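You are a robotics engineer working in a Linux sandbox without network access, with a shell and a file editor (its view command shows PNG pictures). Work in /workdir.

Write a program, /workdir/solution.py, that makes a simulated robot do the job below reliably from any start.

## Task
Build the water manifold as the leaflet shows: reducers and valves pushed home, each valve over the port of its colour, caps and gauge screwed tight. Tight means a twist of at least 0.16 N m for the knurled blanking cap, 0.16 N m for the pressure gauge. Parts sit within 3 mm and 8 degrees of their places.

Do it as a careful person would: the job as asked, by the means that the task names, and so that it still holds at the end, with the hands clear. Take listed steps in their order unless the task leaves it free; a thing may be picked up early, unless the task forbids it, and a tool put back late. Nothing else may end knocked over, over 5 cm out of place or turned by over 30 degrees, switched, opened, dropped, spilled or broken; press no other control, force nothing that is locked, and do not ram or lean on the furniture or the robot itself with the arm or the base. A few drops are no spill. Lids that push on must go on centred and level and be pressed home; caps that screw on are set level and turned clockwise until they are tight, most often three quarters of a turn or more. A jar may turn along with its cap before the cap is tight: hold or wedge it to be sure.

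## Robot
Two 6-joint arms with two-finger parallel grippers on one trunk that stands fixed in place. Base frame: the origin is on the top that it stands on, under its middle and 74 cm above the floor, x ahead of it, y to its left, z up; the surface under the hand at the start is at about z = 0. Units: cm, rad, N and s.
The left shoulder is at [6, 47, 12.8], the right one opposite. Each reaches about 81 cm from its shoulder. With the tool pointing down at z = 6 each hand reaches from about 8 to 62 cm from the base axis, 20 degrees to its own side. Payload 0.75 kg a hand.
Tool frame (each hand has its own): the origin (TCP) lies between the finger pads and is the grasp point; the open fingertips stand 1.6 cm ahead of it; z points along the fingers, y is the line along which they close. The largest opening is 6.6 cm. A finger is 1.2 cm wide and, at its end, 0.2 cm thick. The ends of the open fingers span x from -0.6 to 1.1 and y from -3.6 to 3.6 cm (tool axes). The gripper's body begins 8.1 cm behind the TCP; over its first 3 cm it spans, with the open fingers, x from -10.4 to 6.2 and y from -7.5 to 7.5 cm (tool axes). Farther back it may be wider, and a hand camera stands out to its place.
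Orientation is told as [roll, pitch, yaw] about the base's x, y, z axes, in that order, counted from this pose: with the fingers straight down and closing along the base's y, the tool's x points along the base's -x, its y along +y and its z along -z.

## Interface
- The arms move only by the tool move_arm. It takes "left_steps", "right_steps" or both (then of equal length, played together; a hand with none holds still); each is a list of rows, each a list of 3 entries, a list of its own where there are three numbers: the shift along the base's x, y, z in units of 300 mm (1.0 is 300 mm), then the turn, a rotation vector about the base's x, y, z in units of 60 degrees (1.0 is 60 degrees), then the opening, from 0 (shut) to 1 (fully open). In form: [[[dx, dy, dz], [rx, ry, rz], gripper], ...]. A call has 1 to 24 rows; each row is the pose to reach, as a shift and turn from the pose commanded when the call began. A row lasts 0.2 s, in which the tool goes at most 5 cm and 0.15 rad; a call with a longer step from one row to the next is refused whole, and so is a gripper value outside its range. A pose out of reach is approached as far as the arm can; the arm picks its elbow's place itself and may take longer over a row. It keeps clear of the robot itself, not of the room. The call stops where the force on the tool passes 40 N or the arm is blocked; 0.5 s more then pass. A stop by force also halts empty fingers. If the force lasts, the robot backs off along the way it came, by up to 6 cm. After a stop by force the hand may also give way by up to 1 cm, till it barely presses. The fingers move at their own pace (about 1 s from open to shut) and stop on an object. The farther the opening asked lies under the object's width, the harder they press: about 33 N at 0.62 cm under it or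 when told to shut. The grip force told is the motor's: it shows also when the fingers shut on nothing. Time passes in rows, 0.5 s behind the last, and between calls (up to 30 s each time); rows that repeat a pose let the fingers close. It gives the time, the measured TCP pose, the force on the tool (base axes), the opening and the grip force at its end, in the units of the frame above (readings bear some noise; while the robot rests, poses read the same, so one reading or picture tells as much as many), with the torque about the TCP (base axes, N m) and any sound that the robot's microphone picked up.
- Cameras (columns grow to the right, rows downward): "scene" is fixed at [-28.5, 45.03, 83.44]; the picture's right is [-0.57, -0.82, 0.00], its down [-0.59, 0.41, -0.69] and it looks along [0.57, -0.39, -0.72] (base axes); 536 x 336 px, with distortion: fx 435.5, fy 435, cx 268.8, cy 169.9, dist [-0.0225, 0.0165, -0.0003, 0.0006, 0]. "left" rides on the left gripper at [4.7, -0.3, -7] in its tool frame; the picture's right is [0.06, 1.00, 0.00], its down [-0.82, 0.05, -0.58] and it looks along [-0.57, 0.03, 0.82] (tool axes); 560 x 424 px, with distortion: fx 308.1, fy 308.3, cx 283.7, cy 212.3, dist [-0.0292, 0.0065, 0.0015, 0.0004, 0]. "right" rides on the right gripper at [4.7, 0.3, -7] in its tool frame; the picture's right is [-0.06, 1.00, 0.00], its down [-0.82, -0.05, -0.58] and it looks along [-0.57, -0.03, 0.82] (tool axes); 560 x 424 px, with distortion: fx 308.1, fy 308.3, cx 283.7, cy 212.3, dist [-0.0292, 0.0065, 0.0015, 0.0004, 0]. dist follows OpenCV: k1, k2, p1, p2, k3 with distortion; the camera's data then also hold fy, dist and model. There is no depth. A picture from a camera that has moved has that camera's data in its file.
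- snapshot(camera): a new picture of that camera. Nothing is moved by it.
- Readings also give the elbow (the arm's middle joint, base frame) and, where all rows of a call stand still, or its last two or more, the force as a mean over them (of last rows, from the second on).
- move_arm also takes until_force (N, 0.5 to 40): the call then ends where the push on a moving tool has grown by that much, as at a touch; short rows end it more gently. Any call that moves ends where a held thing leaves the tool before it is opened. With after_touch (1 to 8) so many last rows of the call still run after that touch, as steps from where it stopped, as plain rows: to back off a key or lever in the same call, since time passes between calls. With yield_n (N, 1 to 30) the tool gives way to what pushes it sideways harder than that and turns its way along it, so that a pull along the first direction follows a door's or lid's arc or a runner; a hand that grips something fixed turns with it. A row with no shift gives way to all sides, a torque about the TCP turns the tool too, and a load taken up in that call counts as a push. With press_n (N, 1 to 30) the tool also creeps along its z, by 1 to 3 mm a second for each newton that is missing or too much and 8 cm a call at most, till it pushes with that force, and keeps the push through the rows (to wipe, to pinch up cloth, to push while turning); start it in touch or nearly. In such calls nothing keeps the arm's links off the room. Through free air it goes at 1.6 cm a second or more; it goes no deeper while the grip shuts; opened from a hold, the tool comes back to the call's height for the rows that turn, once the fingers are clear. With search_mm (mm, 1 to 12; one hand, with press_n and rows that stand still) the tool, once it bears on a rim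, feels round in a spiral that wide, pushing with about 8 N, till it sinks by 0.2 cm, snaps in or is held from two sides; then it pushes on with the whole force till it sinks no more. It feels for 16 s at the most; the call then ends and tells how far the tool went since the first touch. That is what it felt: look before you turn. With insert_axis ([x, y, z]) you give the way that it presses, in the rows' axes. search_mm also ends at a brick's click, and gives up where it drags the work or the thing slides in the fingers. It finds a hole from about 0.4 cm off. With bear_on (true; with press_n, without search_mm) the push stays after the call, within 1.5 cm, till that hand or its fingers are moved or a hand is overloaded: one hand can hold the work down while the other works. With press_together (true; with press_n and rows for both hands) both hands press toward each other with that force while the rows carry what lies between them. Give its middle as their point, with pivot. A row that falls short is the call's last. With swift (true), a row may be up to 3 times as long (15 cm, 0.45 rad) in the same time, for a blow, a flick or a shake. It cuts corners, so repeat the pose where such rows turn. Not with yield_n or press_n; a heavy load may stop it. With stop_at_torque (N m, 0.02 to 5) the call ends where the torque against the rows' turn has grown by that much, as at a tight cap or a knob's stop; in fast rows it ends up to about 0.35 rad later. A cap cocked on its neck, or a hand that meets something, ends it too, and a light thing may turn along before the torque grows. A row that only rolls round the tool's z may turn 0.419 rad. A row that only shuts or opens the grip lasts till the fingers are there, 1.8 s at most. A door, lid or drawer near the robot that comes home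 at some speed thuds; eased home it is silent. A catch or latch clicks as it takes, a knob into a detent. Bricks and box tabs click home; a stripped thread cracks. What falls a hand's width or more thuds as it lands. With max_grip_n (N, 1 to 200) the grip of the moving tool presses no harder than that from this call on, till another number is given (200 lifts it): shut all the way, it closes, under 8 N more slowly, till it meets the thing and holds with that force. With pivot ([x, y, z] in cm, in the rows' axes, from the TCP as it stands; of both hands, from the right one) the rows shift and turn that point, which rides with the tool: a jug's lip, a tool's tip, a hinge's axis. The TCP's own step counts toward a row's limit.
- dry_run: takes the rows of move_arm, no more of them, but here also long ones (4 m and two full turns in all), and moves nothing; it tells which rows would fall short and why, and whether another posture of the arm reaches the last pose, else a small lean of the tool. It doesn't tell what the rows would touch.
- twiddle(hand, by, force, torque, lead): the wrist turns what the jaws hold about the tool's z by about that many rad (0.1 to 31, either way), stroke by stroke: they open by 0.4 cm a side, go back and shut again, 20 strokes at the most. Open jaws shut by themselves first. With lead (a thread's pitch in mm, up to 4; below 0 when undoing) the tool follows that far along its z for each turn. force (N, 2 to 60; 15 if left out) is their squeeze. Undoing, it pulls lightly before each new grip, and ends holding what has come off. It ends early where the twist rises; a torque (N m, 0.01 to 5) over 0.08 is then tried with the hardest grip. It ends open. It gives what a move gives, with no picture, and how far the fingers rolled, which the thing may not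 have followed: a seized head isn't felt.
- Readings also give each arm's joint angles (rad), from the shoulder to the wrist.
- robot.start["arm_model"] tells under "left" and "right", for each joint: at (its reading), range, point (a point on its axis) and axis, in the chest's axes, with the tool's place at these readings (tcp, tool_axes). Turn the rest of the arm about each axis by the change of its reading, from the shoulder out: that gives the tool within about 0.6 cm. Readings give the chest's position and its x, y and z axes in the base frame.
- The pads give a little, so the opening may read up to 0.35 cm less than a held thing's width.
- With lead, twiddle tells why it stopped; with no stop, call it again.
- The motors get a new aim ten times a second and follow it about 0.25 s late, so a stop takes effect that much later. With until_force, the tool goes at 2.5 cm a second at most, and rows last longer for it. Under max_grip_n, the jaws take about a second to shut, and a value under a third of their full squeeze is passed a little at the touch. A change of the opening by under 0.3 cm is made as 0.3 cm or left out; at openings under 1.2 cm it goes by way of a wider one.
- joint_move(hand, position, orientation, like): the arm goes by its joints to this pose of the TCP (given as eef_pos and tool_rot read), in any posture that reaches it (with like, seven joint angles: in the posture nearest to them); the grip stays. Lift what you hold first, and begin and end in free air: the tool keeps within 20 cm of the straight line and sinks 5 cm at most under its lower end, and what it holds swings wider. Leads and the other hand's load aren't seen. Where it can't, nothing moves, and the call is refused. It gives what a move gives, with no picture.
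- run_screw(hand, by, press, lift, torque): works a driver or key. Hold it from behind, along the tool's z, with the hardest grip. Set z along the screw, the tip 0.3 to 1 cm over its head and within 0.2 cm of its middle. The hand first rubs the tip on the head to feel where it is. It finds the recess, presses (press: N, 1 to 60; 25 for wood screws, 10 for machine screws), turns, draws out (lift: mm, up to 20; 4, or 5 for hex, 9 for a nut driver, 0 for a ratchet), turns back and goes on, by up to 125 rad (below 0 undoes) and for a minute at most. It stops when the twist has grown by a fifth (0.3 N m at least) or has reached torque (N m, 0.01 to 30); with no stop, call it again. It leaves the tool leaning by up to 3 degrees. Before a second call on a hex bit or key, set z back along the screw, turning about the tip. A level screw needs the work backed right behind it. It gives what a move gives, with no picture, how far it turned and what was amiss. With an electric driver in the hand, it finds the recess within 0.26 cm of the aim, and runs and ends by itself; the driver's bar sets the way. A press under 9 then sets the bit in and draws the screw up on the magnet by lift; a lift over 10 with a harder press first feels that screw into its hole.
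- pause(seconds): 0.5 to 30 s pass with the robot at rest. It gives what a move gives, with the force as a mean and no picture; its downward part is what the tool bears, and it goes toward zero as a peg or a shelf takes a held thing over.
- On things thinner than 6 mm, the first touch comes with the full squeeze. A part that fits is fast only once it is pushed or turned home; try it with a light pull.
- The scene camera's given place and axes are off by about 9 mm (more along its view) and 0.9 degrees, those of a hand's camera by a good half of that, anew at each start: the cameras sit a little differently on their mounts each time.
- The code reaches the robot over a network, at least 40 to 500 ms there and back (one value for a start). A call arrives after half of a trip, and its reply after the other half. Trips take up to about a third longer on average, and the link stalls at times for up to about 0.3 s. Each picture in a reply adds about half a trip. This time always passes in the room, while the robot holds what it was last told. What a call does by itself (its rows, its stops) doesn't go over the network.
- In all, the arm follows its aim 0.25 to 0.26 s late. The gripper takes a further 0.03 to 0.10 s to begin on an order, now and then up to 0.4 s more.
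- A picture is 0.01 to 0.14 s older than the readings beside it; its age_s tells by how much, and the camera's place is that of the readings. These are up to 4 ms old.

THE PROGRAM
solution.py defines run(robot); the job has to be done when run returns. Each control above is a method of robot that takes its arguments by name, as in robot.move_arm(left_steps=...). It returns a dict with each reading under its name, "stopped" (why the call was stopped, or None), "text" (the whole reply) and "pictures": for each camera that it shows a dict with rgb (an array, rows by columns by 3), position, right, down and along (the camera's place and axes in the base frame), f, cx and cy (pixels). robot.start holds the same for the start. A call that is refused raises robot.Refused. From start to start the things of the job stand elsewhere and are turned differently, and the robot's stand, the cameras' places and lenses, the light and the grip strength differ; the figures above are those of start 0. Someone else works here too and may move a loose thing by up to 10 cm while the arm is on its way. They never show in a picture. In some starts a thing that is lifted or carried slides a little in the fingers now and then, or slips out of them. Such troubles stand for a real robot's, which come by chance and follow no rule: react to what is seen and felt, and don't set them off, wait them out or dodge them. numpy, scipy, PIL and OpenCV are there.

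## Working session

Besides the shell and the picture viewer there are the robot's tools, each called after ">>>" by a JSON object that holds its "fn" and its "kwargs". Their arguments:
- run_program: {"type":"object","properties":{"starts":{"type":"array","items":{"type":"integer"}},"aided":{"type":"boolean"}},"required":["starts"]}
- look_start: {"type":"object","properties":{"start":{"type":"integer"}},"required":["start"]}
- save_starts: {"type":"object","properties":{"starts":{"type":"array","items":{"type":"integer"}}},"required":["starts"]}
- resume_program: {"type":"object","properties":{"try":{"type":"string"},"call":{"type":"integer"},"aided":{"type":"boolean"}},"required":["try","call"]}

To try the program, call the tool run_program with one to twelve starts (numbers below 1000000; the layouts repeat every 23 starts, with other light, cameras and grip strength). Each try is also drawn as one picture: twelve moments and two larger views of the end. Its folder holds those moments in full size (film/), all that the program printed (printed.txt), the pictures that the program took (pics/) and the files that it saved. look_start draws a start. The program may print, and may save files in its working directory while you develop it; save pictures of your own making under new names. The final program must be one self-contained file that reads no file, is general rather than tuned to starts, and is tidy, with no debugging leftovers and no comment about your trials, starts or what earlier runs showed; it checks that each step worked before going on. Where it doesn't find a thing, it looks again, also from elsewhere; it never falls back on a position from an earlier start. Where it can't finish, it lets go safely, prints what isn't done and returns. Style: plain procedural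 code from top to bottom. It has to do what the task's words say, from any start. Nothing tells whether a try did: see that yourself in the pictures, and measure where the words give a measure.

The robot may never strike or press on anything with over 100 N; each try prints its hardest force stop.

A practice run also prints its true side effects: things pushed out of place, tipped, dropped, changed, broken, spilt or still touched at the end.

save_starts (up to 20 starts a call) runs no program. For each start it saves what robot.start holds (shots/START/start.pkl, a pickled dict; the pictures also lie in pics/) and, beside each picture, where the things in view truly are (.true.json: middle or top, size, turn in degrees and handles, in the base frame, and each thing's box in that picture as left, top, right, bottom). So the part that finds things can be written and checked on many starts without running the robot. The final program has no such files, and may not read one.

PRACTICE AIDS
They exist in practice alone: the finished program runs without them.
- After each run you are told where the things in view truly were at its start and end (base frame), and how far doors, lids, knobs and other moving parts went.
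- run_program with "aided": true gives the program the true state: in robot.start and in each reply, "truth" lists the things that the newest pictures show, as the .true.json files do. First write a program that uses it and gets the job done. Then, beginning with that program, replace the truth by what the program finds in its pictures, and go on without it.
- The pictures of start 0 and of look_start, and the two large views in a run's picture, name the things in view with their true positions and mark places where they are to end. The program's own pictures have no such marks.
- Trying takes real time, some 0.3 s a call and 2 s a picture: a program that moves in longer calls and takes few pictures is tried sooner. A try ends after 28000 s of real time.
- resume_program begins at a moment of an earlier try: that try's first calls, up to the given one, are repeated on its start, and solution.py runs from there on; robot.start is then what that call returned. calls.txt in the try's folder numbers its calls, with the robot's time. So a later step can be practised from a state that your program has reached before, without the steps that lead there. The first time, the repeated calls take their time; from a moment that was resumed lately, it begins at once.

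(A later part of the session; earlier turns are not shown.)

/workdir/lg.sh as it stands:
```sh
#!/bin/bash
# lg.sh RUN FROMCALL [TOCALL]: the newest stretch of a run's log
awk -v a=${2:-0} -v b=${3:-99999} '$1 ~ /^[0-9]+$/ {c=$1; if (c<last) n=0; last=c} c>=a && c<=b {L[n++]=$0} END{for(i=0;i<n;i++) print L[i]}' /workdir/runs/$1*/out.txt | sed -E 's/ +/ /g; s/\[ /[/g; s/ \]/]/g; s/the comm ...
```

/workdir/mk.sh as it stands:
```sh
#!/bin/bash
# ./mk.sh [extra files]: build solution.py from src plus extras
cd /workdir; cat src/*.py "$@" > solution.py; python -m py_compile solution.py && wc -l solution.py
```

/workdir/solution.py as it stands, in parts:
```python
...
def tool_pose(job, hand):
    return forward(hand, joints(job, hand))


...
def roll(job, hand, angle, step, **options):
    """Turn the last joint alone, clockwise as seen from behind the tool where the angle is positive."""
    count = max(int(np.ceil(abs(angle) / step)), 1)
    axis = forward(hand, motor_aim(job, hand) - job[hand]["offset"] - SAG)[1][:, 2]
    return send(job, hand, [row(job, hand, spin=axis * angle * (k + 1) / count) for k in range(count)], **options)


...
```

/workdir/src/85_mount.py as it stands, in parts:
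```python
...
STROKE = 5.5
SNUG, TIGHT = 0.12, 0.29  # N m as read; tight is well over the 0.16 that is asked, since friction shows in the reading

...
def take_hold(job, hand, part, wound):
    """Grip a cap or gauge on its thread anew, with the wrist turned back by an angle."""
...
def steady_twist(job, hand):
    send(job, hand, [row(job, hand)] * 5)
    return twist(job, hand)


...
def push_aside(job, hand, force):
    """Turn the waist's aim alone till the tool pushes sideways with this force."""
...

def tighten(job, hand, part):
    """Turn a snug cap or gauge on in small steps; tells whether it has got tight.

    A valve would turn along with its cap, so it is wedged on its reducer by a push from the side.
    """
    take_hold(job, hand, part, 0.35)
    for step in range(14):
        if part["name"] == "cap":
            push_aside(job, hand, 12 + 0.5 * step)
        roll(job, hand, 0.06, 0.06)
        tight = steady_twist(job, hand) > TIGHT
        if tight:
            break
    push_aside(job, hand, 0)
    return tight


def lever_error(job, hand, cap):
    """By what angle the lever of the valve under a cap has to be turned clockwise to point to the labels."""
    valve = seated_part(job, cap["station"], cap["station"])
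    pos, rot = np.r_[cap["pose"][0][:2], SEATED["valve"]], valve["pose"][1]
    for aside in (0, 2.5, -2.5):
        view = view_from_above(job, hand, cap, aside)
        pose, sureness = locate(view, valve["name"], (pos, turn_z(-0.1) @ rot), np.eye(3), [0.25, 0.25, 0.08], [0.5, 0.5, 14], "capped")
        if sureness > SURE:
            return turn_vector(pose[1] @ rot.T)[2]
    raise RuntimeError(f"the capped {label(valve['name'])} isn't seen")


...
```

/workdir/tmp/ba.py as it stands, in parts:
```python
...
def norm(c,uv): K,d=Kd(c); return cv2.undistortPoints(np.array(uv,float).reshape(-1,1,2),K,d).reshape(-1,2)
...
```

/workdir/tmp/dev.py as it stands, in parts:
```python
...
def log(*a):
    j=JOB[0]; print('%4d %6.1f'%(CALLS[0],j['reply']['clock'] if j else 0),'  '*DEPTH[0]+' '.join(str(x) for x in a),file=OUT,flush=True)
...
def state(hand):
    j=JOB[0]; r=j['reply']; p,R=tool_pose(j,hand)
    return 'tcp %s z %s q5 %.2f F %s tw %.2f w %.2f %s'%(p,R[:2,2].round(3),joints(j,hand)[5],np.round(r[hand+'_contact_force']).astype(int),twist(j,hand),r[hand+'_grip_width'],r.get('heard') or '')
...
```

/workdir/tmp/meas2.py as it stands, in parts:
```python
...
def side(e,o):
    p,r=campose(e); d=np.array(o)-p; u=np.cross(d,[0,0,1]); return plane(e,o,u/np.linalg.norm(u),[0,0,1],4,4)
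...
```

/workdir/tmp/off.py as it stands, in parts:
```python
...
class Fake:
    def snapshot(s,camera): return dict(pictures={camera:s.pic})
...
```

```bash
cd /workdir && W=200 ./lg.sh 035 302 | grep -v 'steady_tw' | sed -E 's/M \[[^]]*\]//'
```

```text
 302 665.8 > screw_tight right cap[22.7 1.3 15.6]
 303 665.8 reply: stopped in row 2 (right hand): the torque grew by the amount asked; 
 303 666.9 roll right 2.750 0.115 stop_at_torque=0.060 -> STOP:stopped in row 2 (right hand): the torque grew by the amount asked; the commanded pose is [1] tcp [22.59 1.33 16.94] z [-0. -0.] q5 -0.16
 304 668.0 roll right 0.100 0.050 -> ok [1] tcp [22.59 1.33 16.94] z [-0. -0.] q5 -0.10 F [-1 -4 0] tw 0.22 w 3.12 
 306 669.7 rel tcp [22.63 1.32 16.89] z [-0. -0.01] q5 -0.10 F [-1 -4 0] tw 0.21 w 3.12  cap [23.0, 0.9, 15.7] valve [22.3, 1.1, 13.3] -102.0 tilt 1 rel -48.0
 307 669.7 REL before tcp [22.63 1.32 16.89] z [-0. -0.01] q5 -0.10 F [-1 -4 0] tw 0.21 w 3.12  cap [23.0, 0.9, 15.7] valve [22.3, 1.1, 13.3] -102.0 tilt 1 rel -48.0
 307 669.7 > tighten right cap[22.7 1.3 15.6]
 307 669.7 > take_hold right cap[22.7 1.3 15.6] 0.350
 310 673.6 roll right -0.256 0.400 -> ok [1] tcp [22.59 1.33 16.94] z [-0. -0.] q5 -0.34 F [0 0 0] tw -0.00 w 4.80 
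 311 674.7 settle right [22.7 1.27 16.9] -> 0.122 [1] tcp [22.67 1.21 16.79] z [0. -0.01] q5 -0.36 F [-4 -10 -5] tw 0.03 w 4.80 
 312 676.0 grip right 3.200 -> True [1] tcp [22.67 1.21 16.79] z [0. -0.01] q5 -0.36 F [1 2 0] tw 0.00 w 3.12 
 315 680.6 push_aside right 12.000 -> None [3] tcp [22.47 1.4 16.7] z [0.03 -0.02] q5 -0.35 F [8 -14 -1] tw 0.02 w 3.12 
 316 681.5 roll right 0.060 0.060 -> ok [1] tcp [22.47 1.4 16.7] z [0.03 -0.02] q5 -0.32 F [8 -18 0] tw 0.27 w 3.12 
 318 683.3 rel tcp [22.48 1.43 16.76] z [0.04 -0.02] q5 -0.31 F [8 -17 -1] tw 0.21 w 3.12  cap [22.8, 1.1, 15.7] valve [22.3, 1.2, 13.3] -102.0 tilt 2 rel -49.0
 318 683.3 push_aside right 12.500 -> None [0] tcp [22.48 1.43 16.76] z [0.04 -0.02] q5 -0.31 F [8 -17 -1] tw 0.21 w 3.12 
 319 684.5 roll right 0.060 0.060 -> ok [1] tcp [22.47 1.41 16.76] z [0.04 -0.02] q5 -0.27 F [9 -12 0] tw 0.24 w 3.12 
 321 686.2 rel tcp [22.47 1.41 16.76] z [0.04 -0.02] q5 -0.26 F [10 -9 0] tw 0.21 w 3.12  cap [22.8, 1.1, 15.7] valve [22.3, 1.2, 13.3] -103.0 tilt 2 rel -52.0
 321 686.2 push_aside right 13.000 -> None [0] tcp [22.47 1.41 16.76] z [0.04 -0.02] q5 -0.26 F [10 -9 0] tw 0.21 w 3.12 
 322 687.6 roll right 0.060 0.060 -> ok [1] tcp [22.42 1.45 16.76] z [0.04 -0.02] q5 -0.20 F [14 0 2] tw 0.25 w 3.12 
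 324 689.3 rel tcp [22.42 1.45 16.76] z [0.04 -0.02] q5 -0.19 F [12 1 1] tw 0.15 w 3.12  cap [22.8, 1.1, 15.7] valve [22.3, 1.2, 13.3] -105.0 tilt 2 rel -53.0
 325 691.1 push_aside right 13.500 -> None [1] tcp [22.46 1.44 16.76] z [0.04 -0.02] q5 -0.19 F [12 -5 -1] tw 0.13 w 3.12 
 326 692.0 roll right 0.060 0.060 -> ok [1] tcp [22.43 1.49 16.76] z [0.04 -0.02] q5 -0.14 F [16 2 3] tw 0.22 w 3.12 
 328 693.8 rel tcp [22.42 1.45 16.76] z [0.04 -0.02] q5 -0.13 F [12 -10 -3] tw 0.19 w 3.12  cap [22.8, 1.1, 15.7] valve [22.3, 1.2, 13.3] -107.0 tilt 2 rel -53.0
 328 693.8 push_aside right 14.000 -> None [0] tcp [22.42 1.45 16.76] z [0.04 -0.02] q5 -0.13 F [12 -10 -3] tw 0.19 w 3.12 
 329 695.1 roll right 0.060 0.060 -> ok [1] tcp [22.42 1.5 16.76] z [0.04 -0.02] q5 -0.08 F [15 2 4] tw 0.23 w 3.12 
 331 696.9 rel tcp [22.46 1.48 16.77] z [0.05 -0.02] q5 -0.07 F [16 2 2] tw 0.17 w 3.12  cap [22.8, 1.1, 15.7] valve [22.3, 1.3, 13.3] -109.0 tilt 3 rel -55.0
 331 696.9 push_aside right 14.500 -> None [0] tcp [22.46 1.48 16.77] z [0.05 -0.02] q5 -0.07 F [16 2 2] tw 0.17 w 3.12 
 332 698.1 roll right 0.060 0.060 -> ok [1] tcp [22.47 1.53 16.71] z [0.05 -0.02] q5 -0.02 F [19 11 9] tw 0.22 w 3.12 
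 334 699.9 rel tcp [22.5 1.54 16.71] z [0.05 -0.02] q5 -0.01 F [16 9 6] tw 0.15 w 3.12  cap [22.8, 1.1, 15.7] valve [22.3, 1.3, 13.3] -112.0 tilt 3 rel -54.0
 335 701.7 push_aside right 15.000 -> None [1] tcp [22.44 1.56 16.71] z [0.05 -0.02] q5 -0.01 F [17 4 4] tw 0.08 w 3.12 
 336 702.6 roll right 0.060 0.060 -> ok [1] tcp [22.38 1.58 16.75] z [0.05 -0.02] q5 0.04 F [18 10 8] tw 0.19 w 3.12 
 338 704.4 rel tcp [22.43 1.6 16.76] z [0.06 -0.02] q5 0.05 F [19 9 7] tw 0.08 w 3.12  cap [22.8, 1.2, 15.7] valve [22.3, 1.4, 13.3] -115.0 tilt 3 rel -54.0
 338 704.4 push_aside right 15.500 -> None [0] tcp [22.43 1.6 16.76] z [0.06 -0.02] q5 0.05 F [19 9 7] tw 0.08 w 3.12 
 339 705.7 roll right 0.060 0.060 -> ok [1] tcp [22.39 1.64 16.73] z [0.06 -0.01] q5 0.10 F [20 12 8] tw 0.32 w 3.12 
 341 707.4 rel tcp [22.39 1.64 16.73] z [0.06 -0.01] q5 0.10 F [16 1 3] tw 0.23 w 3.12  cap [22.8, 1.2, 15.7] valve [22.3, 1.4, 13.3] -117.0 tilt 3 rel -55.0
 341 707.4 push_aside right 16.000 -> None [0] tcp [22.39 1.64 16.73] z [0.06 -0.01] q5 0.10 F [16 1 3] tw 0.23 w 3.12 
 342 708.7 roll right 0.060 0.060 -> ok [1] tcp [22.42 1.59 16.68] z [0.06 -0.01] q5 0.16 F [16 3 4] tw 0.31 w 3.12 
 344 710.4 rel tcp [22.38 1.64 16.78] z [0.06 -0.01] q5 0.16 F [20 9 6] tw 0.26 w 3.12  cap [22.8, 1.2, 15.7] valve [22.3, 1.4, 13.3] -118.0 tilt 3 rel -56.0
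 344 710.4 push_aside right 16.500 -> None [0] tcp [22.38 1.64 16.78] z [0.06 -0.01] q5 0.16 F [20 9 6] tw 0.26 w 3.12 
 345 711.7 roll right 0.060 0.060 -> ok [1] tcp [22.41 1.6 16.77] z [0.07 -0.01] q5 0.21 F [18 8 4] tw 0.34 w 3.15 
 347 713.4 rel tcp [22.41 1.58 16.77] z [0.06 -0.01] q5 0.22 F [14 -7 -3] tw 0.27 w 3.12  cap [22.8, 1.1, 15.7] valve [22.3, 1.4, 13.3] -118.0 tilt 3 rel -59.0
 348 715.3 push_aside right 17.000 -> None [1] tcp [22.43 1.58 16.77] z [0.07 -0.01] q5 0.22 F [18 3 4] tw 0.29 w 3.12 
 349 716.5 roll right 0.060 0.060 -> ok [1] tcp [22.47 1.59 16.71] z [0.07 -0.01] q5 0.27 F [23 13 9] tw 0.31 w 3.15 
 351 718.2 rel tcp [22.37 1.6 16.68] z [0.07 -0.01] q5 0.27 F [20 11 6] tw 0.31 w 3.12  cap [22.8, 1.1, 15.7] valve [22.3, 1.4, 13.3] -119.0 tilt 3 rel -60.0
 354 723.1 push_aside right 0 -> None [3] tcp [22.54 1.42 16.72] z [0.04 0.01] q5 0.30 F [8 19 8] tw 0.07 w 3.12 
 354 723.1 < tighten True
 355 723.1 REL after tcp [22.54 1.42 16.72] z [0.04 0.01] q5 0.30 F [8 19 8] tw 0.07 w 3.12  cap [22.9, 1.0, 15.7] valve [22.4, 1.4, 13.3] -121.0 tilt 1 rel -60.0
 358 727.5 settle right [21.8 1.5 20.78] 1.500 3 -> 0.160 [1] tcp [21.74 1.47 20.67] z [0.04 0.03] q5 0.30 F [-3 -12 -7] tw 0.01 w 4.83 
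 358 727.5 > straighten_lever right cap[22.7 1.3 15.6]
 358 727.5 > lever_error right cap[22.7 1.3 15.6]
 361 731.4 locate green capped sure 0.69 at [22.67 1.32 13.25] moved [-0.03 0.05 0.05] [-0.8 0.1 -22.2] tilt 0.8 yaw 152.0 | err [-0.29 0.21 -0.05] tilt 1 yaw -121.0
 361 731.4 < lever_error -0.488
 361 731.4 > take_hold right cap[22.7 1.3 15.6] 0
 369 745.4 settle right [22.7 1.27 16.9] -> 0.053 [5] tcp [22.71 1.26 17.] z [-0. 0.] q5 -0.00 F [-6 -18 -6] tw -0.01 w 4.80 
 370 746.8 grip right 3.200 -> True [1] tcp [22.62 1.3 16.95] z [-0.01 -0.] q5 -0.00 F [-4 -11 0] tw 0.00 w 3.12 
 371 749.7 roll right -0.508 0.050 -> ok [1] tcp [22.65 1.28 16.95] z [-0.02 0.] q5 -0.50 F [-2 -5 0] tw -0.20 w 3.12 
 371 749.7 > withdraw right 4.800 4
 374 754.0 settle right [22.81 1.27 20.88] 1.500 3 -> 0.092 [1] tcp [22.83 1.34 21.] z [-0.01 0.] q5 -0.51 F [-7 -20 -8] tw -0.02 w 4.83 
 374 754.0 > lever_error right cap[22.7 1.3 15.6]
 377 759.6 locate green capped sure 0.75 at [22.74 1.29 13.23] moved [0.04 0.02 0.03] [-0.2 1.5 2.3] tilt 1.6 yaw 176.5 | err [-0.19 0.32 -0.05] tilt 0 yaw -93.0
 377 759.6 < lever_error -0.060
 377 759.6 < straighten_lever True
 378 759.6 end tcp [21.58 1.2 23.1] z [0.01 -0.01] q5 1.26 F [-5 -17 -9] tw 0.05 w 6.60  cap [23.0, 1.0, 15.7] valve [22.3, 1.0, 13.3] -93.0 tilt 0 rel -60.0
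```

```bash
cd /workdir && ls runs/035_start11/views && cat tmp/zoom.py tmp/vw.py && cd tmp && python zoom.py 2 110 035:0361,035:0377
```

```text
0361.pkl
0377.pkl
from vw import *
def zoom(run,t,i=0,half=100,k=3.5):
    v=getview(run,t); f=v['fits'][i]; im=drawfits(dict(v,fits=[f]),k); c=(project(v,f['result'][0][0])*k); return cv2.getRectSubPix(im,(int(2*half*k),int(2*half*k)),(float(c[0]),float(c[1])))
if __name__=='__main__':
    ims=[];L=[]
    for a in sys.argv[3:]:
        run,tags=a.split(':')
        for t in tags.split(','):
            t,i=(t.split('.')+['0'])[:2]; half=int(sys.argv[2]); ims.append(zoom(run,t,int(i),half,1400/int(sys.argv[1])/2/half)); L.append(run[9:]+':'+t)
    sheet(ims,'a.png',int(sys.argv[1]),1,L)
from off import *
def getview(run,tag):
    k=pickle.load(open(glob.glob(f'/workdir/runs/{run}/views/{int(tag):04d}.pkl')[0],'rb')); v=dict(k); v['rgb']=cv2.imdecode(k['rgb'],1)[:,:,::-1].astype(np.float32)+.5; v['masks']=colour_masks(v['rgb']); mask_fingers(v); return v
def getjob(run,call):
    f=[f for f in sorted(glob.glob(f'/workdir/runs/{run}/ck/*.pkl')) if int(f[-8:-4])<=int(call)][-1]; return pickle.load(open(f,'rb'))
def drawfits(v,k=2,job=None,mask=False):
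    im=cv2.resize(img(v),None,fx=k,fy=k,interpolation=cv2.INTER_CUBIC)
    for f in v['fits']:
        name=f['args'][0]; kind=f['args'][5] or kind_of(name); P,T,vis=part_outline(kind,*f['result'][0],v); dots(im,project(v,P[vis]),k=k,r=14)
    if job: P,T,vis=manifold_outline(job['manifold'],v); dots(im,project(v,P[vis]),(255,255,0),k=k,r=14)
    if mask: cv2.drawContours(im,cv2.findContours(cv2.resize(v['fingers'],None,fx=k,fy=k),cv2.RETR_LIST,cv2.CHAIN_APPROX_NONE)[0],-1,(0,255,0),1)
    return im
if __name__=='__main__':
    ims=[];L=[]
    for a in sys.argv[2:]:
        run,tags=a.split(':')
        for t in tags.split(','): v=getview(run,t); ims.append(drawfits(v,2,getjob(run,t),True)); L.append(run[4:]+':'+t)
    n=int(sys.argv[1]); sheet(ims,'a.png',n,1400/1120/n,L)Traceback (most recent call last):
  File "/workdir/tmp/zoom.py", line 7, in <module>
    run,tags=a.split(':')
    ^^^^^^^^
ValueError: too many values to unpack (expected 2)
```

View /workdir/tmp/a.png

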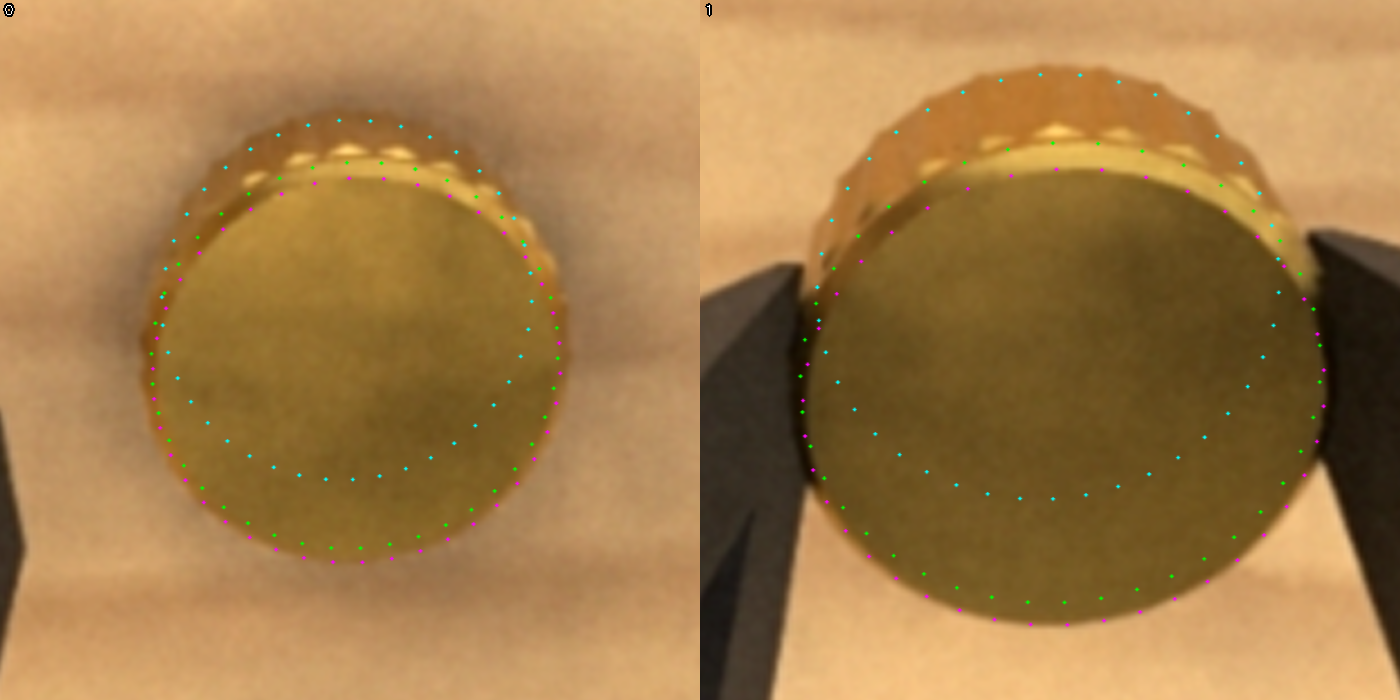

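```bash
cd /workdir && python - <<'EOF'
p='src/85_mount.py'; s=open(p).read()
a=s.index('def tighten('); b=s.index('def lever_error(')
s=s[:a]+'''def tighten(job, hand, part):
    """Turn a snug cap or gauge on in small steps; tells whether it has got tight.

    A valve would turn along with its cap, so it is wedged on its reducer by a push from the side.
    That push blurs the reading, which therefore has to be higher to count in the first steps.
    """
    wedged = part["name"] == "cap"
    take_hold(job, hand, part, 0.35)
    for step in range(12):
        push_aside(job, hand, wedged * (15 + 0.3 * step))
        roll(job, hand, 0.07, 0.07)
        tight = steady_twist(job, hand) > TIGHT + 0.12 * (wedged and step < 4)
        if tight:
            break
    push_aside(job, hand, 0)
    return tight


'''+s[b:]
s=s.replace("SNUG, TIGHT = 0.12, 0.29","SNUG, TIGHT = 0.12, 0.27")
open(p,'w').write(s)
EOF
cat > tmp/e.py <<'EOF'
_tighten=tighten
def tighten(job,h,part):
    show=(lambda t: cv(job,h,part['station'],t)) if part['name']=='cap' else (lambda t: tr(job,h,'gauge',t))
    show('REL before'); r=_tighten(job,h,part); show('REL after'); return r
EOF
cat > tmp/x.py <<'EOF'
def tr(job,h,name,tag=''):
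    s=job['robot'].snapshot(camera=h); p=tool_pose(job,h)[0]
    T=sorted([t for t in s.get('truth',[]) if name in t['name']],key=lambda t:np.linalg.norm(np.array(t['centre'])-p))
    log(tag,state(h),'truth',[(t['centre'],t['yaw'],t['tilt']) for t in T[:1]]); return T[0] if T else None
def cv(job,h,col,tag=''):
    s=job['robot'].snapshot(camera=h); p=tool_pose(job,h)[0]
    c,v=[min([t for t in s.get('truth',[]) if n in t['name']],key=lambda t:np.linalg.norm(np.array(t['centre'])-p),default=None) for n in('blanking',col+' valve')]
    log(tag,state(h),*(['cap',c['centre'],'valve',v['centre'],v['yaw'],'tilt',v['tilt'],'rel',(c['yaw']-v['yaw']+180)%360-180] if c and v else []))
EOF
./mk.sh && python -m pyflakes solution.py 2>&1 | head; python - <<'EOF'
import ast,builtins,sys
src=open('/workdir/solution.py').read(); t=ast.parse(src)
import symtable
top=symtable.symtable(src,'s','exec'); g={s.get_name() for s in top.get_symbols() if s.is_assigned() or s.is_imported() or s.is_namespace()}
used=set()
def walk(tb):
    for s in tb.get_symbols():
        if s.is_referenced() and (s.is_global() or tb is top): used.add(s.get_name())
    for c in tb.get_children(): walk(c)
walk(top); print('undefined',used-g-set(dir(builtins))); print('unused',g-used)
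EOF
cp /dev/null /dev/null; ./mk.sh tmp/dev.py tmp/x.py tmp/e.py; df -h /workdir | tail -1; du -sh runs
```

```text
1709 solution.py
python3.13: No module named pyflakes
undefined set()
unused {'BOARD_TOP', 'run'}
1814 solution.py
/dev/vda        252G  2.1G   80G   3% /
575M	runscp: '/dev/null' and '/dev/null' are the same file
```

>>> {"fn": "run_program", "kwargs": {"starts": [0,1,2,3,4,5,6,7], "aided": true}}

```text
start 0: the program ran to its end; ended at 3449 s after 1779 calls; force stops 18, the hardest at 45 N; side effects: none; picture: runs/036_start0/film.png
truly, at the start (base frame, cm): copper reducer middle [10.8, 10.4, 1.1], turned 46.0 degrees; blue valve middle [39.3, 0.8, 1.2], turned 13.0 degrees; knurled blanking cap middle [21.3, -1.5, 0.8], turned 160.0 degrees; copper reducer middle [32.4, 27.4, 1.1], turned -153.0 degrees; green valve middle [2.4, -22.9, 1.2], turned 8.0 degrees; knurled blanking cap middle [21.5, 30.0, 0.8], turned -108.0 degrees; copper reducer middle [49.5, 10.2, 1.1], turned -122.0 degrees; yellow valve middle [48.8, -2.5, 1.2], turned -7.0 degrees; knurled blanking cap middle [41.7, -6.2, 0.8], turned -88.0 degrees; copper reducer middle [44.0, 27.2, 1.1], turned 107.0 degrees; red valve middle [39.0, -46.9, 1.2], turned -20.0 degrees; knurled blanking cap middle [48.2, -13.7, 0.8], turned 163.0 degrees; pressure gauge middle [14.2, -10.6, 1.6], turned -129.0 degrees; leaflet middle [65.9, 6.6, 13.3], turned -89.0 degrees
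truly, at the end (base frame, cm): copper reducer middle [28.0, 13.0, 8.7], turned -82.0 degrees; blue valve middle [28.7, 13.2, 13.3], turned 101.0 degrees; knurled blanking cap middle [28.0, 6.0, 15.7], turned -38.0 degrees; copper reducer middle [28.0, 6.0, 8.7], turned -102.0 degrees; green valve middle [27.3, 6.0, 13.3], turned -86.0 degrees; knurled blanking cap middle [28.0, 13.1, 15.7], turned -153.0 degrees; copper reducer middle [28.0, -8.0, 8.7], turned -80.0 degrees; yellow valve middle [28.6, -1.2, 13.3], turned 75.0 degrees; knurled blanking cap middle [28.0, -8.0, 15.6], turned 97.0 degrees; copper reducer middle [28.0, -1.0, 8.7], turned -89.0 degrees; red valve middle [27.6, -7.4, 13.2], turned -146.0 degrees; knurled blanking cap middle [27.9, -1.1, 15.7], turned 176.0 degrees; pressure gauge middle [28.0, -15.0, 6.6], turned -104.0 degrees
mishap: the green valve doesn't snap home
mishap: the green valve doesn't snap home
mishap: the green valve doesn't snap home
mishap: the green valve doesn't snap home
the manifold is built

start 1: the program ran to its end; ended at 1999 s after 1334 calls; force stops 0; side effects: none; picture: runs/036_start1/film.png
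truly, at the start (base frame, cm): copper reducer middle [34.7, 35.2, 1.1], turned 30.0 degrees; blue valve middle [42.4, -7.9, 1.2], turned 63.0 degrees; knurled blanking cap middle [32.0, 43.4, 0.8], turned -110.0 degrees; green valve middle [44.0, -23.6, 1.2], turned 11.0 degrees; knurled blanking cap middle [32.7, 27.9, 0.8], turned -126.0 degrees; copper reducer middle [45.0, 15.0, 1.1], turned -148.0 degrees; yellow valve middle [20.4, -5.5, 1.3], turned -34.0 degrees; knurled blanking cap middle [41.5, 4.1, 0.8], turned 34.0 degrees; copper reducer middle [7.4, 31.3, 1.1], turned -163.0 degrees; red valve middle [42.2, -35.7, 1.2], turned -32.0 degrees; knurled blanking cap middle [18.8, -46.5, 0.8], turned 109.0 degrees; pressure gauge middle [35.1, 18.5, 1.6], turned 22.0 degrees; sink trap carton middle [68.0, -46.0, 5.0], turned -97.0 degrees
truly, at the end (base frame, cm): copper reducer middle [34.7, 35.2, 1.1], turned 30.0 degrees; knurled blanking cap middle [32.0, 43.4, 0.8], turned -110.0 degrees; green valve middle [44.0, -23.6, 1.2], turned 11.0 degrees; knurled blanking cap middle [32.7, 27.9, 0.8], turned -126.0 degrees; copper reducer middle [45.0, 15.0, 1.1], turned -148.0 degrees; yellow valve middle [6.5, -27.4, 1.2], turned 56.0 degrees; knurled blanking cap middle [41.5, 4.1, 0.8], turned 34.0 degrees; copper reducer middle [7.4, 31.3, 1.1], turned -163.0 degrees; red valve middle [42.2, -35.7, 1.2], turned -32.0 degrees; knurled blanking cap middle [18.8, -46.5, 0.8], turned 109.0 degrees; pressure gauge middle [28.0, -15.0, 6.6], turned -138.0 degrees
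mishap: the reducer couldn't be picked up
mishap: the reducer couldn't be picked up
mishap: the reducer couldn't be picked up
mishap: the reducer couldn't be picked up
mishap: the reducer couldn't be picked up
mishap: the reducer couldn't be picked up
giving up: too many mishaps in one step
not done: reducer (blue), reducer (green), reducer (yellow), reducer (red), blue valve (blue), green valve (green), yellow valve (yellow), red valve (red), cap (blue), cap (green), cap (yellow), cap (red)

start 2: the program ran to its end; ended at 3350 s after 1937 calls; force stops 3, the hardest at 46 N; side effects: none; picture: runs/036_start2/film.png
truly, at the start (base frame, cm): copper reducer middle [10.6, 14.4, 1.1], turned -109.0 degrees; blue valve middle [37.5, 1.8, 1.2], turned -166.0 degrees; knurled blanking cap middle [27.0, 38.8, 0.8], turned -135.0 degrees; copper reducer middle [20.5, 30.1, 1.1], turned 107.0 degrees; green valve middle [36.3, -27.9, 1.2], turned -149.0 degrees; knurled blanking cap middle [38.3, 19.5, 0.8], turned -105.0 degrees; copper reducer middle [38.7, 27.4, 1.1], turned 124.0 degrees; yellow valve middle [15.3, 3.0, 1.2], turned -126.0 degrees; knurled blanking cap middle [30.7, -42.1, 0.8], turned 65.0 degrees; copper reducer middle [45.8, 36.1, 1.1], turned -169.0 degrees; red valve middle [46.4, -15.9, 1.2], turned -77.0 degrees; knurled blanking cap middle [25.4, -30.0, 0.8], turned 51.0 degrees; pressure gauge middle [8.1, -11.4, 1.6], turned 74.0 degrees; sink trap carton middle [68.0, -46.0, 5.0], turned -97.0 degrees
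truly, at the end (base frame, cm): copper reducer middle [28.0, -1.0, 8.7], turned -88.0 degrees; blue valve middle [28.5, 12.6, 13.3], turned 49.0 degrees; knurled blanking cap middle [28.0, 13.0, 15.7], turned -72.0 degrees; copper reducer middle [28.0, -8.0, 8.7], turned -81.0 degrees; green valve middle [28.7, 6.0, 13.5], turned 87.0 degrees; knurled blanking cap middle [28.1, 6.1, 15.9], turned -143.0 degrees; copper reducer middle [28.0, 6.0, 8.7], turned -78.0 degrees; yellow valve middle [5.8, 20.2, 1.5], turned -120.0 degrees; knurled blanking cap middle [30.7, -42.1, 0.8], turned 65.0 degrees; copper reducer middle [28.0, 13.0, 8.7], turned -97.0 degrees; red valve middle [27.3, -8.0, 13.2], turned -96.0 degrees; knurled blanking cap middle [5.9, 17.7, 1.7], turned 178.0 degrees; pressure gauge middle [28.0, -15.0, 6.6], turned -133.0 degrees
mishap: the cap doesn't get tight
mishap: the right arm was stopped: stopped in row 11 (right hand): the force on the tool passed its limit at 40 N (the readings are from after the stop); the commanded pose is now the measured one
mishap: the right hand missed the cap on its thread
mishap: the right hand missed the cap on its thread
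mishap: the right hand missed the cap on its thread
mishap: the right hand missed the cap on its thread
giving up: too many mishaps in one step
not done: cap (yellow), cap (red)

start 3: the program ran to its end; ended at 2871 s after 1636 calls; force stops 0; side effects: none; picture: runs/036_start3/film.png
truly, at the start (base frame, cm): copper reducer middle [16.2, -7.2, 1.1], turned -150.0 degrees; blue valve middle [48.4, -2.3, 1.2], turned 117.0 degrees; knurled blanking cap middle [44.1, 4.8, 0.8], turned -142.0 degrees; copper reducer middle [31.3, 23.0, 1.1], turned -25.0 degrees; green valve middle [20.7, 3.1, 1.3], turned -11.0 degrees; knurled blanking cap middle [32.5, 32.5, 0.8], turned 168.0 degrees; copper reducer middle [39.3, -4.6, 1.1], turned 134.0 degrees; yellow valve middle [48.3, -39.6, 1.2], turned 51.0 degrees; knurled blanking cap middle [21.5, -31.6, 0.8], turned -22.0 degrees; copper reducer middle [34.6, 13.4, 1.1], turned 99.0 degrees; red valve middle [6.1, -27.3, 1.2], turned 98.0 degrees; knurled blanking cap middle [30.6, -34.0, 0.8], turned 140.0 degrees; pressure gauge middle [58.4, -28.7, 1.6], turned -62.0 degrees; leaflet middle [65.7, 0.0, 13.3], turned -93.0 degrees
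truly, at the end (base frame, cm): copper reducer middle [28.0, 13.0, 8.7], turned -94.0 degrees; blue valve middle [28.2, 12.4, 13.2], turned 21.0 degrees; knurled blanking cap middle [28.0, 6.0, 15.8], turned -16.0 degrees; copper reducer middle [28.0, -1.0, 8.7], turned -79.0 degrees; green valve middle [27.3, 6.2, 13.4], turned -103.0 degrees; knurled blanking cap middle [28.0, 13.1, 15.6], turned 25.0 degrees; copper reducer middle [28.0, 6.0, 8.7], turned -92.0 degrees; yellow valve middle [27.3, -0.7, 13.2], turned -115.0 degrees; knurled blanking cap middle [28.0, -8.0, 15.8], turned -162.0 degrees; copper reducer middle [28.0, -8.0, 8.7], turned -100.0 degrees; red valve middle [27.4, -7.7, 13.3], turned -112.0 degrees; knurled blanking cap middle [27.9, -1.0, 15.6], turned -18.0 degrees; pressure gauge middle [28.0, -15.0, 6.6], turned -109.0 degrees
the manifold is built

start 4: the program ran to its end; ended at 2707 s after 1445 calls; force stops 13, the hardest at 48 N; side effects: none; picture: runs/036_start4/film.png
truly, at the start (base frame, cm): copper reducer middle [44.9, 37.9, 1.1], turned -170.0 degrees; blue valve middle [36.1, 8.7, 1.2], turned -17.0 degrees; knurled blanking cap middle [28.6, 39.7, 0.8], turned -178.0 degrees; copper reducer middle [19.6, 30.6, 1.1], turned 74.0 degrees; green valve middle [44.3, 4.3, 1.2], turned -119.0 degrees; knurled blanking cap middle [42.2, 22.5, 0.8], turned 159.0 degrees; copper reducer middle [48.0, 49.7, 1.1], turned 89.0 degrees; yellow valve middle [36.7, -22.1, 1.2], turned 17.0 degrees; copper reducer middle [9.9, 27.6, 1.1], turned 177.0 degrees; red valve middle [16.1, 4.8, 1.2], turned -10.0 degrees; knurled blanking cap middle [40.3, -12.5, 0.8], turned 137.0 degrees; pressure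 gauge middle [20.0, -12.0, 1.6], turned -11.0 degrees; sink trap carton middle [68.0, -36.0, 5.0], turned -97.0 degrees
truly, at the end (base frame, cm): copper reducer middle [28.0, 9.0, 8.7], turned -100.0 degrees; blue valve middle [28.5, 22.7, 13.3], turned 53.0 degrees; knurled blanking cap middle [28.0, 23.1, 15.7], turned 68.0 degrees; copper reducer middle [28.0, 23.0, 8.7], turned -79.0 degrees; green valve middle [27.3, 16.0, 13.2], turned -90.0 degrees; knurled blanking cap middle [28.0, 15.9, 15.6], turned -68.0 degrees; copper reducer middle [28.0, 2.0, 8.7], turned -90.0 degrees; yellow valve middle [27.3, 9.0, 13.2], turned -90.0 degrees; knurled blanking cap middle [28.0, 9.1, 15.6], turned 88.0 degrees; copper reducer middle [28.0, 16.0, 8.7], turned -57.0 degrees; red valve middle [27.4, 2.2, 13.4], turned -104.0 degrees; knurled blanking cap middle [28.1, 2.0, 15.8], turned -58.0 degrees; pressure gauge middle [28.0, -5.0, 6.6], turned -154.0 degrees
mishap: the green valve doesn't snap home
mishap: the yellow valve doesn't snap home
mishap: the yellow valve doesn't snap home
mishap: the yellow valve doesn't snap home
the manifold is built

start 5: the program ran to its end; ended at 2703 s after 1577 calls; force stops 0; side effects: none; picture: runs/036_start5/film.png
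truly, at the start (base frame, cm): copper reducer middle [34.1, 43.2, 1.1], turned -24.0 degrees; blue valve middle [46.7, -9.4, 1.2], turned -71.0 degrees; knurled blanking cap middle [35.0, 35.3, 0.8], turned -81.0 degrees; copper reducer middle [5.3, 20.8, 1.1], turned 38.0 degrees; green valve middle [17.5, -28.5, 1.2], turned -24.0 degrees; knurled blanking cap middle [38.7, 26.2, 0.8], turned 135.0 degrees; copper reducer middle [55.9, 37.9, 1.1], turned 120.0 degrees; yellow valve middle [33.0, -20.0, 1.2], turned -104.0 degrees; knurled blanking cap middle [40.2, -30.0, 0.8], turned 74.0 degrees; copper reducer middle [47.4, 3.8, 1.1], turned -145.0 degrees; red valve middle [12.7, 1.3, 1.2], turned -96.0 degrees; knurled blanking cap middle [38.1, 11.8, 0.8], turned 1.0 degrees; pressure gauge middle [11.0, -12.8, 1.6], turned 151.0 degrees; sink trap carton middle [68.0, -36.0, 5.0], turned -97.0 degrees
truly, at the end (base frame, cm): copper reducer middle [28.0, 16.0, 8.7], turned -101.0 degrees; blue valve middle [28.2, 23.7, 13.2], turned 163.0 degrees; knurled blanking cap middle [28.1, 23.1, 15.6], turned -68.0 degrees; copper reducer middle [28.0, 23.0, 8.7], turned -101.0 degrees; green valve middle [27.3, 16.0, 13.2], turned -90.0 degrees; knurled blanking cap middle [28.0, 16.1, 15.6], turned -135.0 degrees; copper reducer middle [28.0, 9.0, 8.7], turned -79.0 degrees; yellow valve middle [27.8, 9.7, 13.2], turned -163.0 degrees; knurled blanking cap middle [28.0, 2.0, 15.7], turned -141.0 degrees; copper reducer middle [28.0, 2.0, 8.7], turned -93.0 degrees; red valve middle [27.3, 2.0, 13.3], turned -90.0 degrees; knurled blanking cap middle [28.0, 9.1, 15.7], turned 16.0 degrees; pressure gauge middle [28.0, -5.0, 6.6], turned -49.0 degrees
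the manifold is built

start 6: the program ran to its end; ended at 3289 s after 1711 calls; force stops 1, the hardest at 40 N; side effects: none; picture: runs/036_start6/film.png
truly, at the start (base frame, cm): copper reducer middle [27.6, 27.8, 1.1], turned -102.0 degrees; knurled blanking cap middle [23.0, 35.1, 0.8], turned 102.0 degrees; copper reducer middle [18.6, 14.9, 1.1], turned 126.0 degrees; green valve middle [43.7, 2.9, 1.2], turned 40.0 degrees; knurled blanking cap middle [43.6, 23.5, 0.8], turned -36.0 degrees; copper reducer middle [17.4, 8.4, 1.1], turned -167.0 degrees; yellow valve middle [35.6, -27.5, 1.2], turned -137.0 degrees; knurled blanking cap middle [34.9, -2.7, 0.8], turned 178.0 degrees; copper reducer middle [45.8, 18.8, 1.1], turned 0.0 degrees; red valve middle [12.9, -30.1, 1.2], turned -69.0 degrees; knurled blanking cap middle [57.5, -30.9, 0.8], turned 62.0 degrees; pressure gauge middle [39.2, 12.4, 1.6], turned 52.0 degrees; sink trap carton middle [68.0, -46.0, 5.0], turned -97.0 degrees; leaflet middle [61.2, 12.7, 13.3], turned -90.0 degrees
truly, at the end (base frame, cm): copper reducer middle [28.0, 6.0, 8.7], turned -103.0 degrees; blue valve middle [27.4, 13.0, 13.3], turned -88.0 degrees; knurled blanking cap middle [28.1, 13.1, 15.7], turned -138.0 degrees; copper reducer middle [28.0, -1.0, 8.7], turned -78.0 degrees; green valve middle [27.3, 6.0, 13.4], turned -88.0 degrees; knurled blanking cap middle [28.0, 6.0, 15.8], turned 40.0 degrees; copper reducer middle [28.0, 13.0, 8.7], turned -89.0 degrees; yellow valve middle [27.9, -0.4, 13.2], turned -172.0 degrees; knurled blanking cap middle [27.9, -8.0, 15.6], turned -172.0 degrees; copper reducer middle [28.0, -8.0, 8.7], turned -89.0 degrees; red valve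 middle [28.6, -8.2, 13.2], turned 75.0 degrees; knurled blanking cap middle [27.9, -1.1, 15.6], turned -137.0 degrees; pressure gauge middle [28.0, -15.0, 6.6], turned -138.0 degrees
mishap: the right arm was stopped: stopped in row 5 (right hand): the held thing left the tool; the commanded pose is now the measured one
the manifold is built

start 7: the program ran to its end; ended at 2494 s after 1218 calls; force stops 1, the hardest at 43 N; side effects: none; picture: runs/036_start7/film.png
truly, at the start (base frame, cm): copper reducer middle [31.6, 42.8, 1.1], turned -99.0 degrees; blue valve middle [47.9, -14.7, 1.2], turned 63.0 degrees; knurled blanking cap middle [12.4, 23.9, 0.8], turned -72.0 degrees; copper reducer middle [46.3, 23.6, 1.1], turned 80.0 degrees; green valve middle [17.1, -21.4, 1.2], turned 147.0 degrees; knurled blanking cap middle [33.0, 26.5, 0.8], turned 141.0 degrees; copper reducer middle [12.1, -0.7, 1.1], turned 82.0 degrees; yellow valve middle [42.5, -37.7, 1.2], turned -58.0 degrees; knurled blanking cap middle [30.7, -27.7, 0.8], turned 164.0 degrees; copper reducer middle [10.0, 9.6, 1.1], turned -108.0 degrees; red valve middle [7.5, -23.2, 1.2], turned -67.0 degrees; knurled blanking cap middle [23.5, -30.0, 0.8], turned 7.0 degrees; pressure gauge middle [42.6, 2.5, 1.6], turned 5.0 degrees; sink trap carton middle [68.0, -46.0, 5.0], turned -97.0 degrees
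truly, at the end (base frame, cm): copper reducer middle [28.0, 6.0, 8.7], turned -56.0 degrees; blue valve middle [27.3, 13.0, 13.2], turned -91.0 degrees; knurled blanking cap middle [28.0, 6.0, 15.7], turned 45.0 degrees; copper reducer middle [28.0, -8.0, 8.7], turned -97.0 degrees; green valve middle [27.3, 6.0, 13.3], turned -91.0 degrees; knurled blanking cap middle [28.0, 13.0, 15.7], turned -92.0 degrees; copper reducer middle [28.0, 13.0, 8.7], turned -91.0 degrees; yellow valve middle [27.4, -0.7, 13.5], turned -120.0 degrees; knurled blanking cap middle [27.6, -8.0, 16.5], turned 53.0 degrees; copper reducer middle [28.0, -1.0, 8.7], turned -79.0 degrees; red valve middle [27.2, -8.0, 14.0], turned -91.0 degrees; knurled blanking cap middle [27.9, -1.0, 15.9], turned 174.0 degrees; pressure gauge middle [28.0, -15.0, 6.6], turned -151.0 degrees
the manifold is built
```

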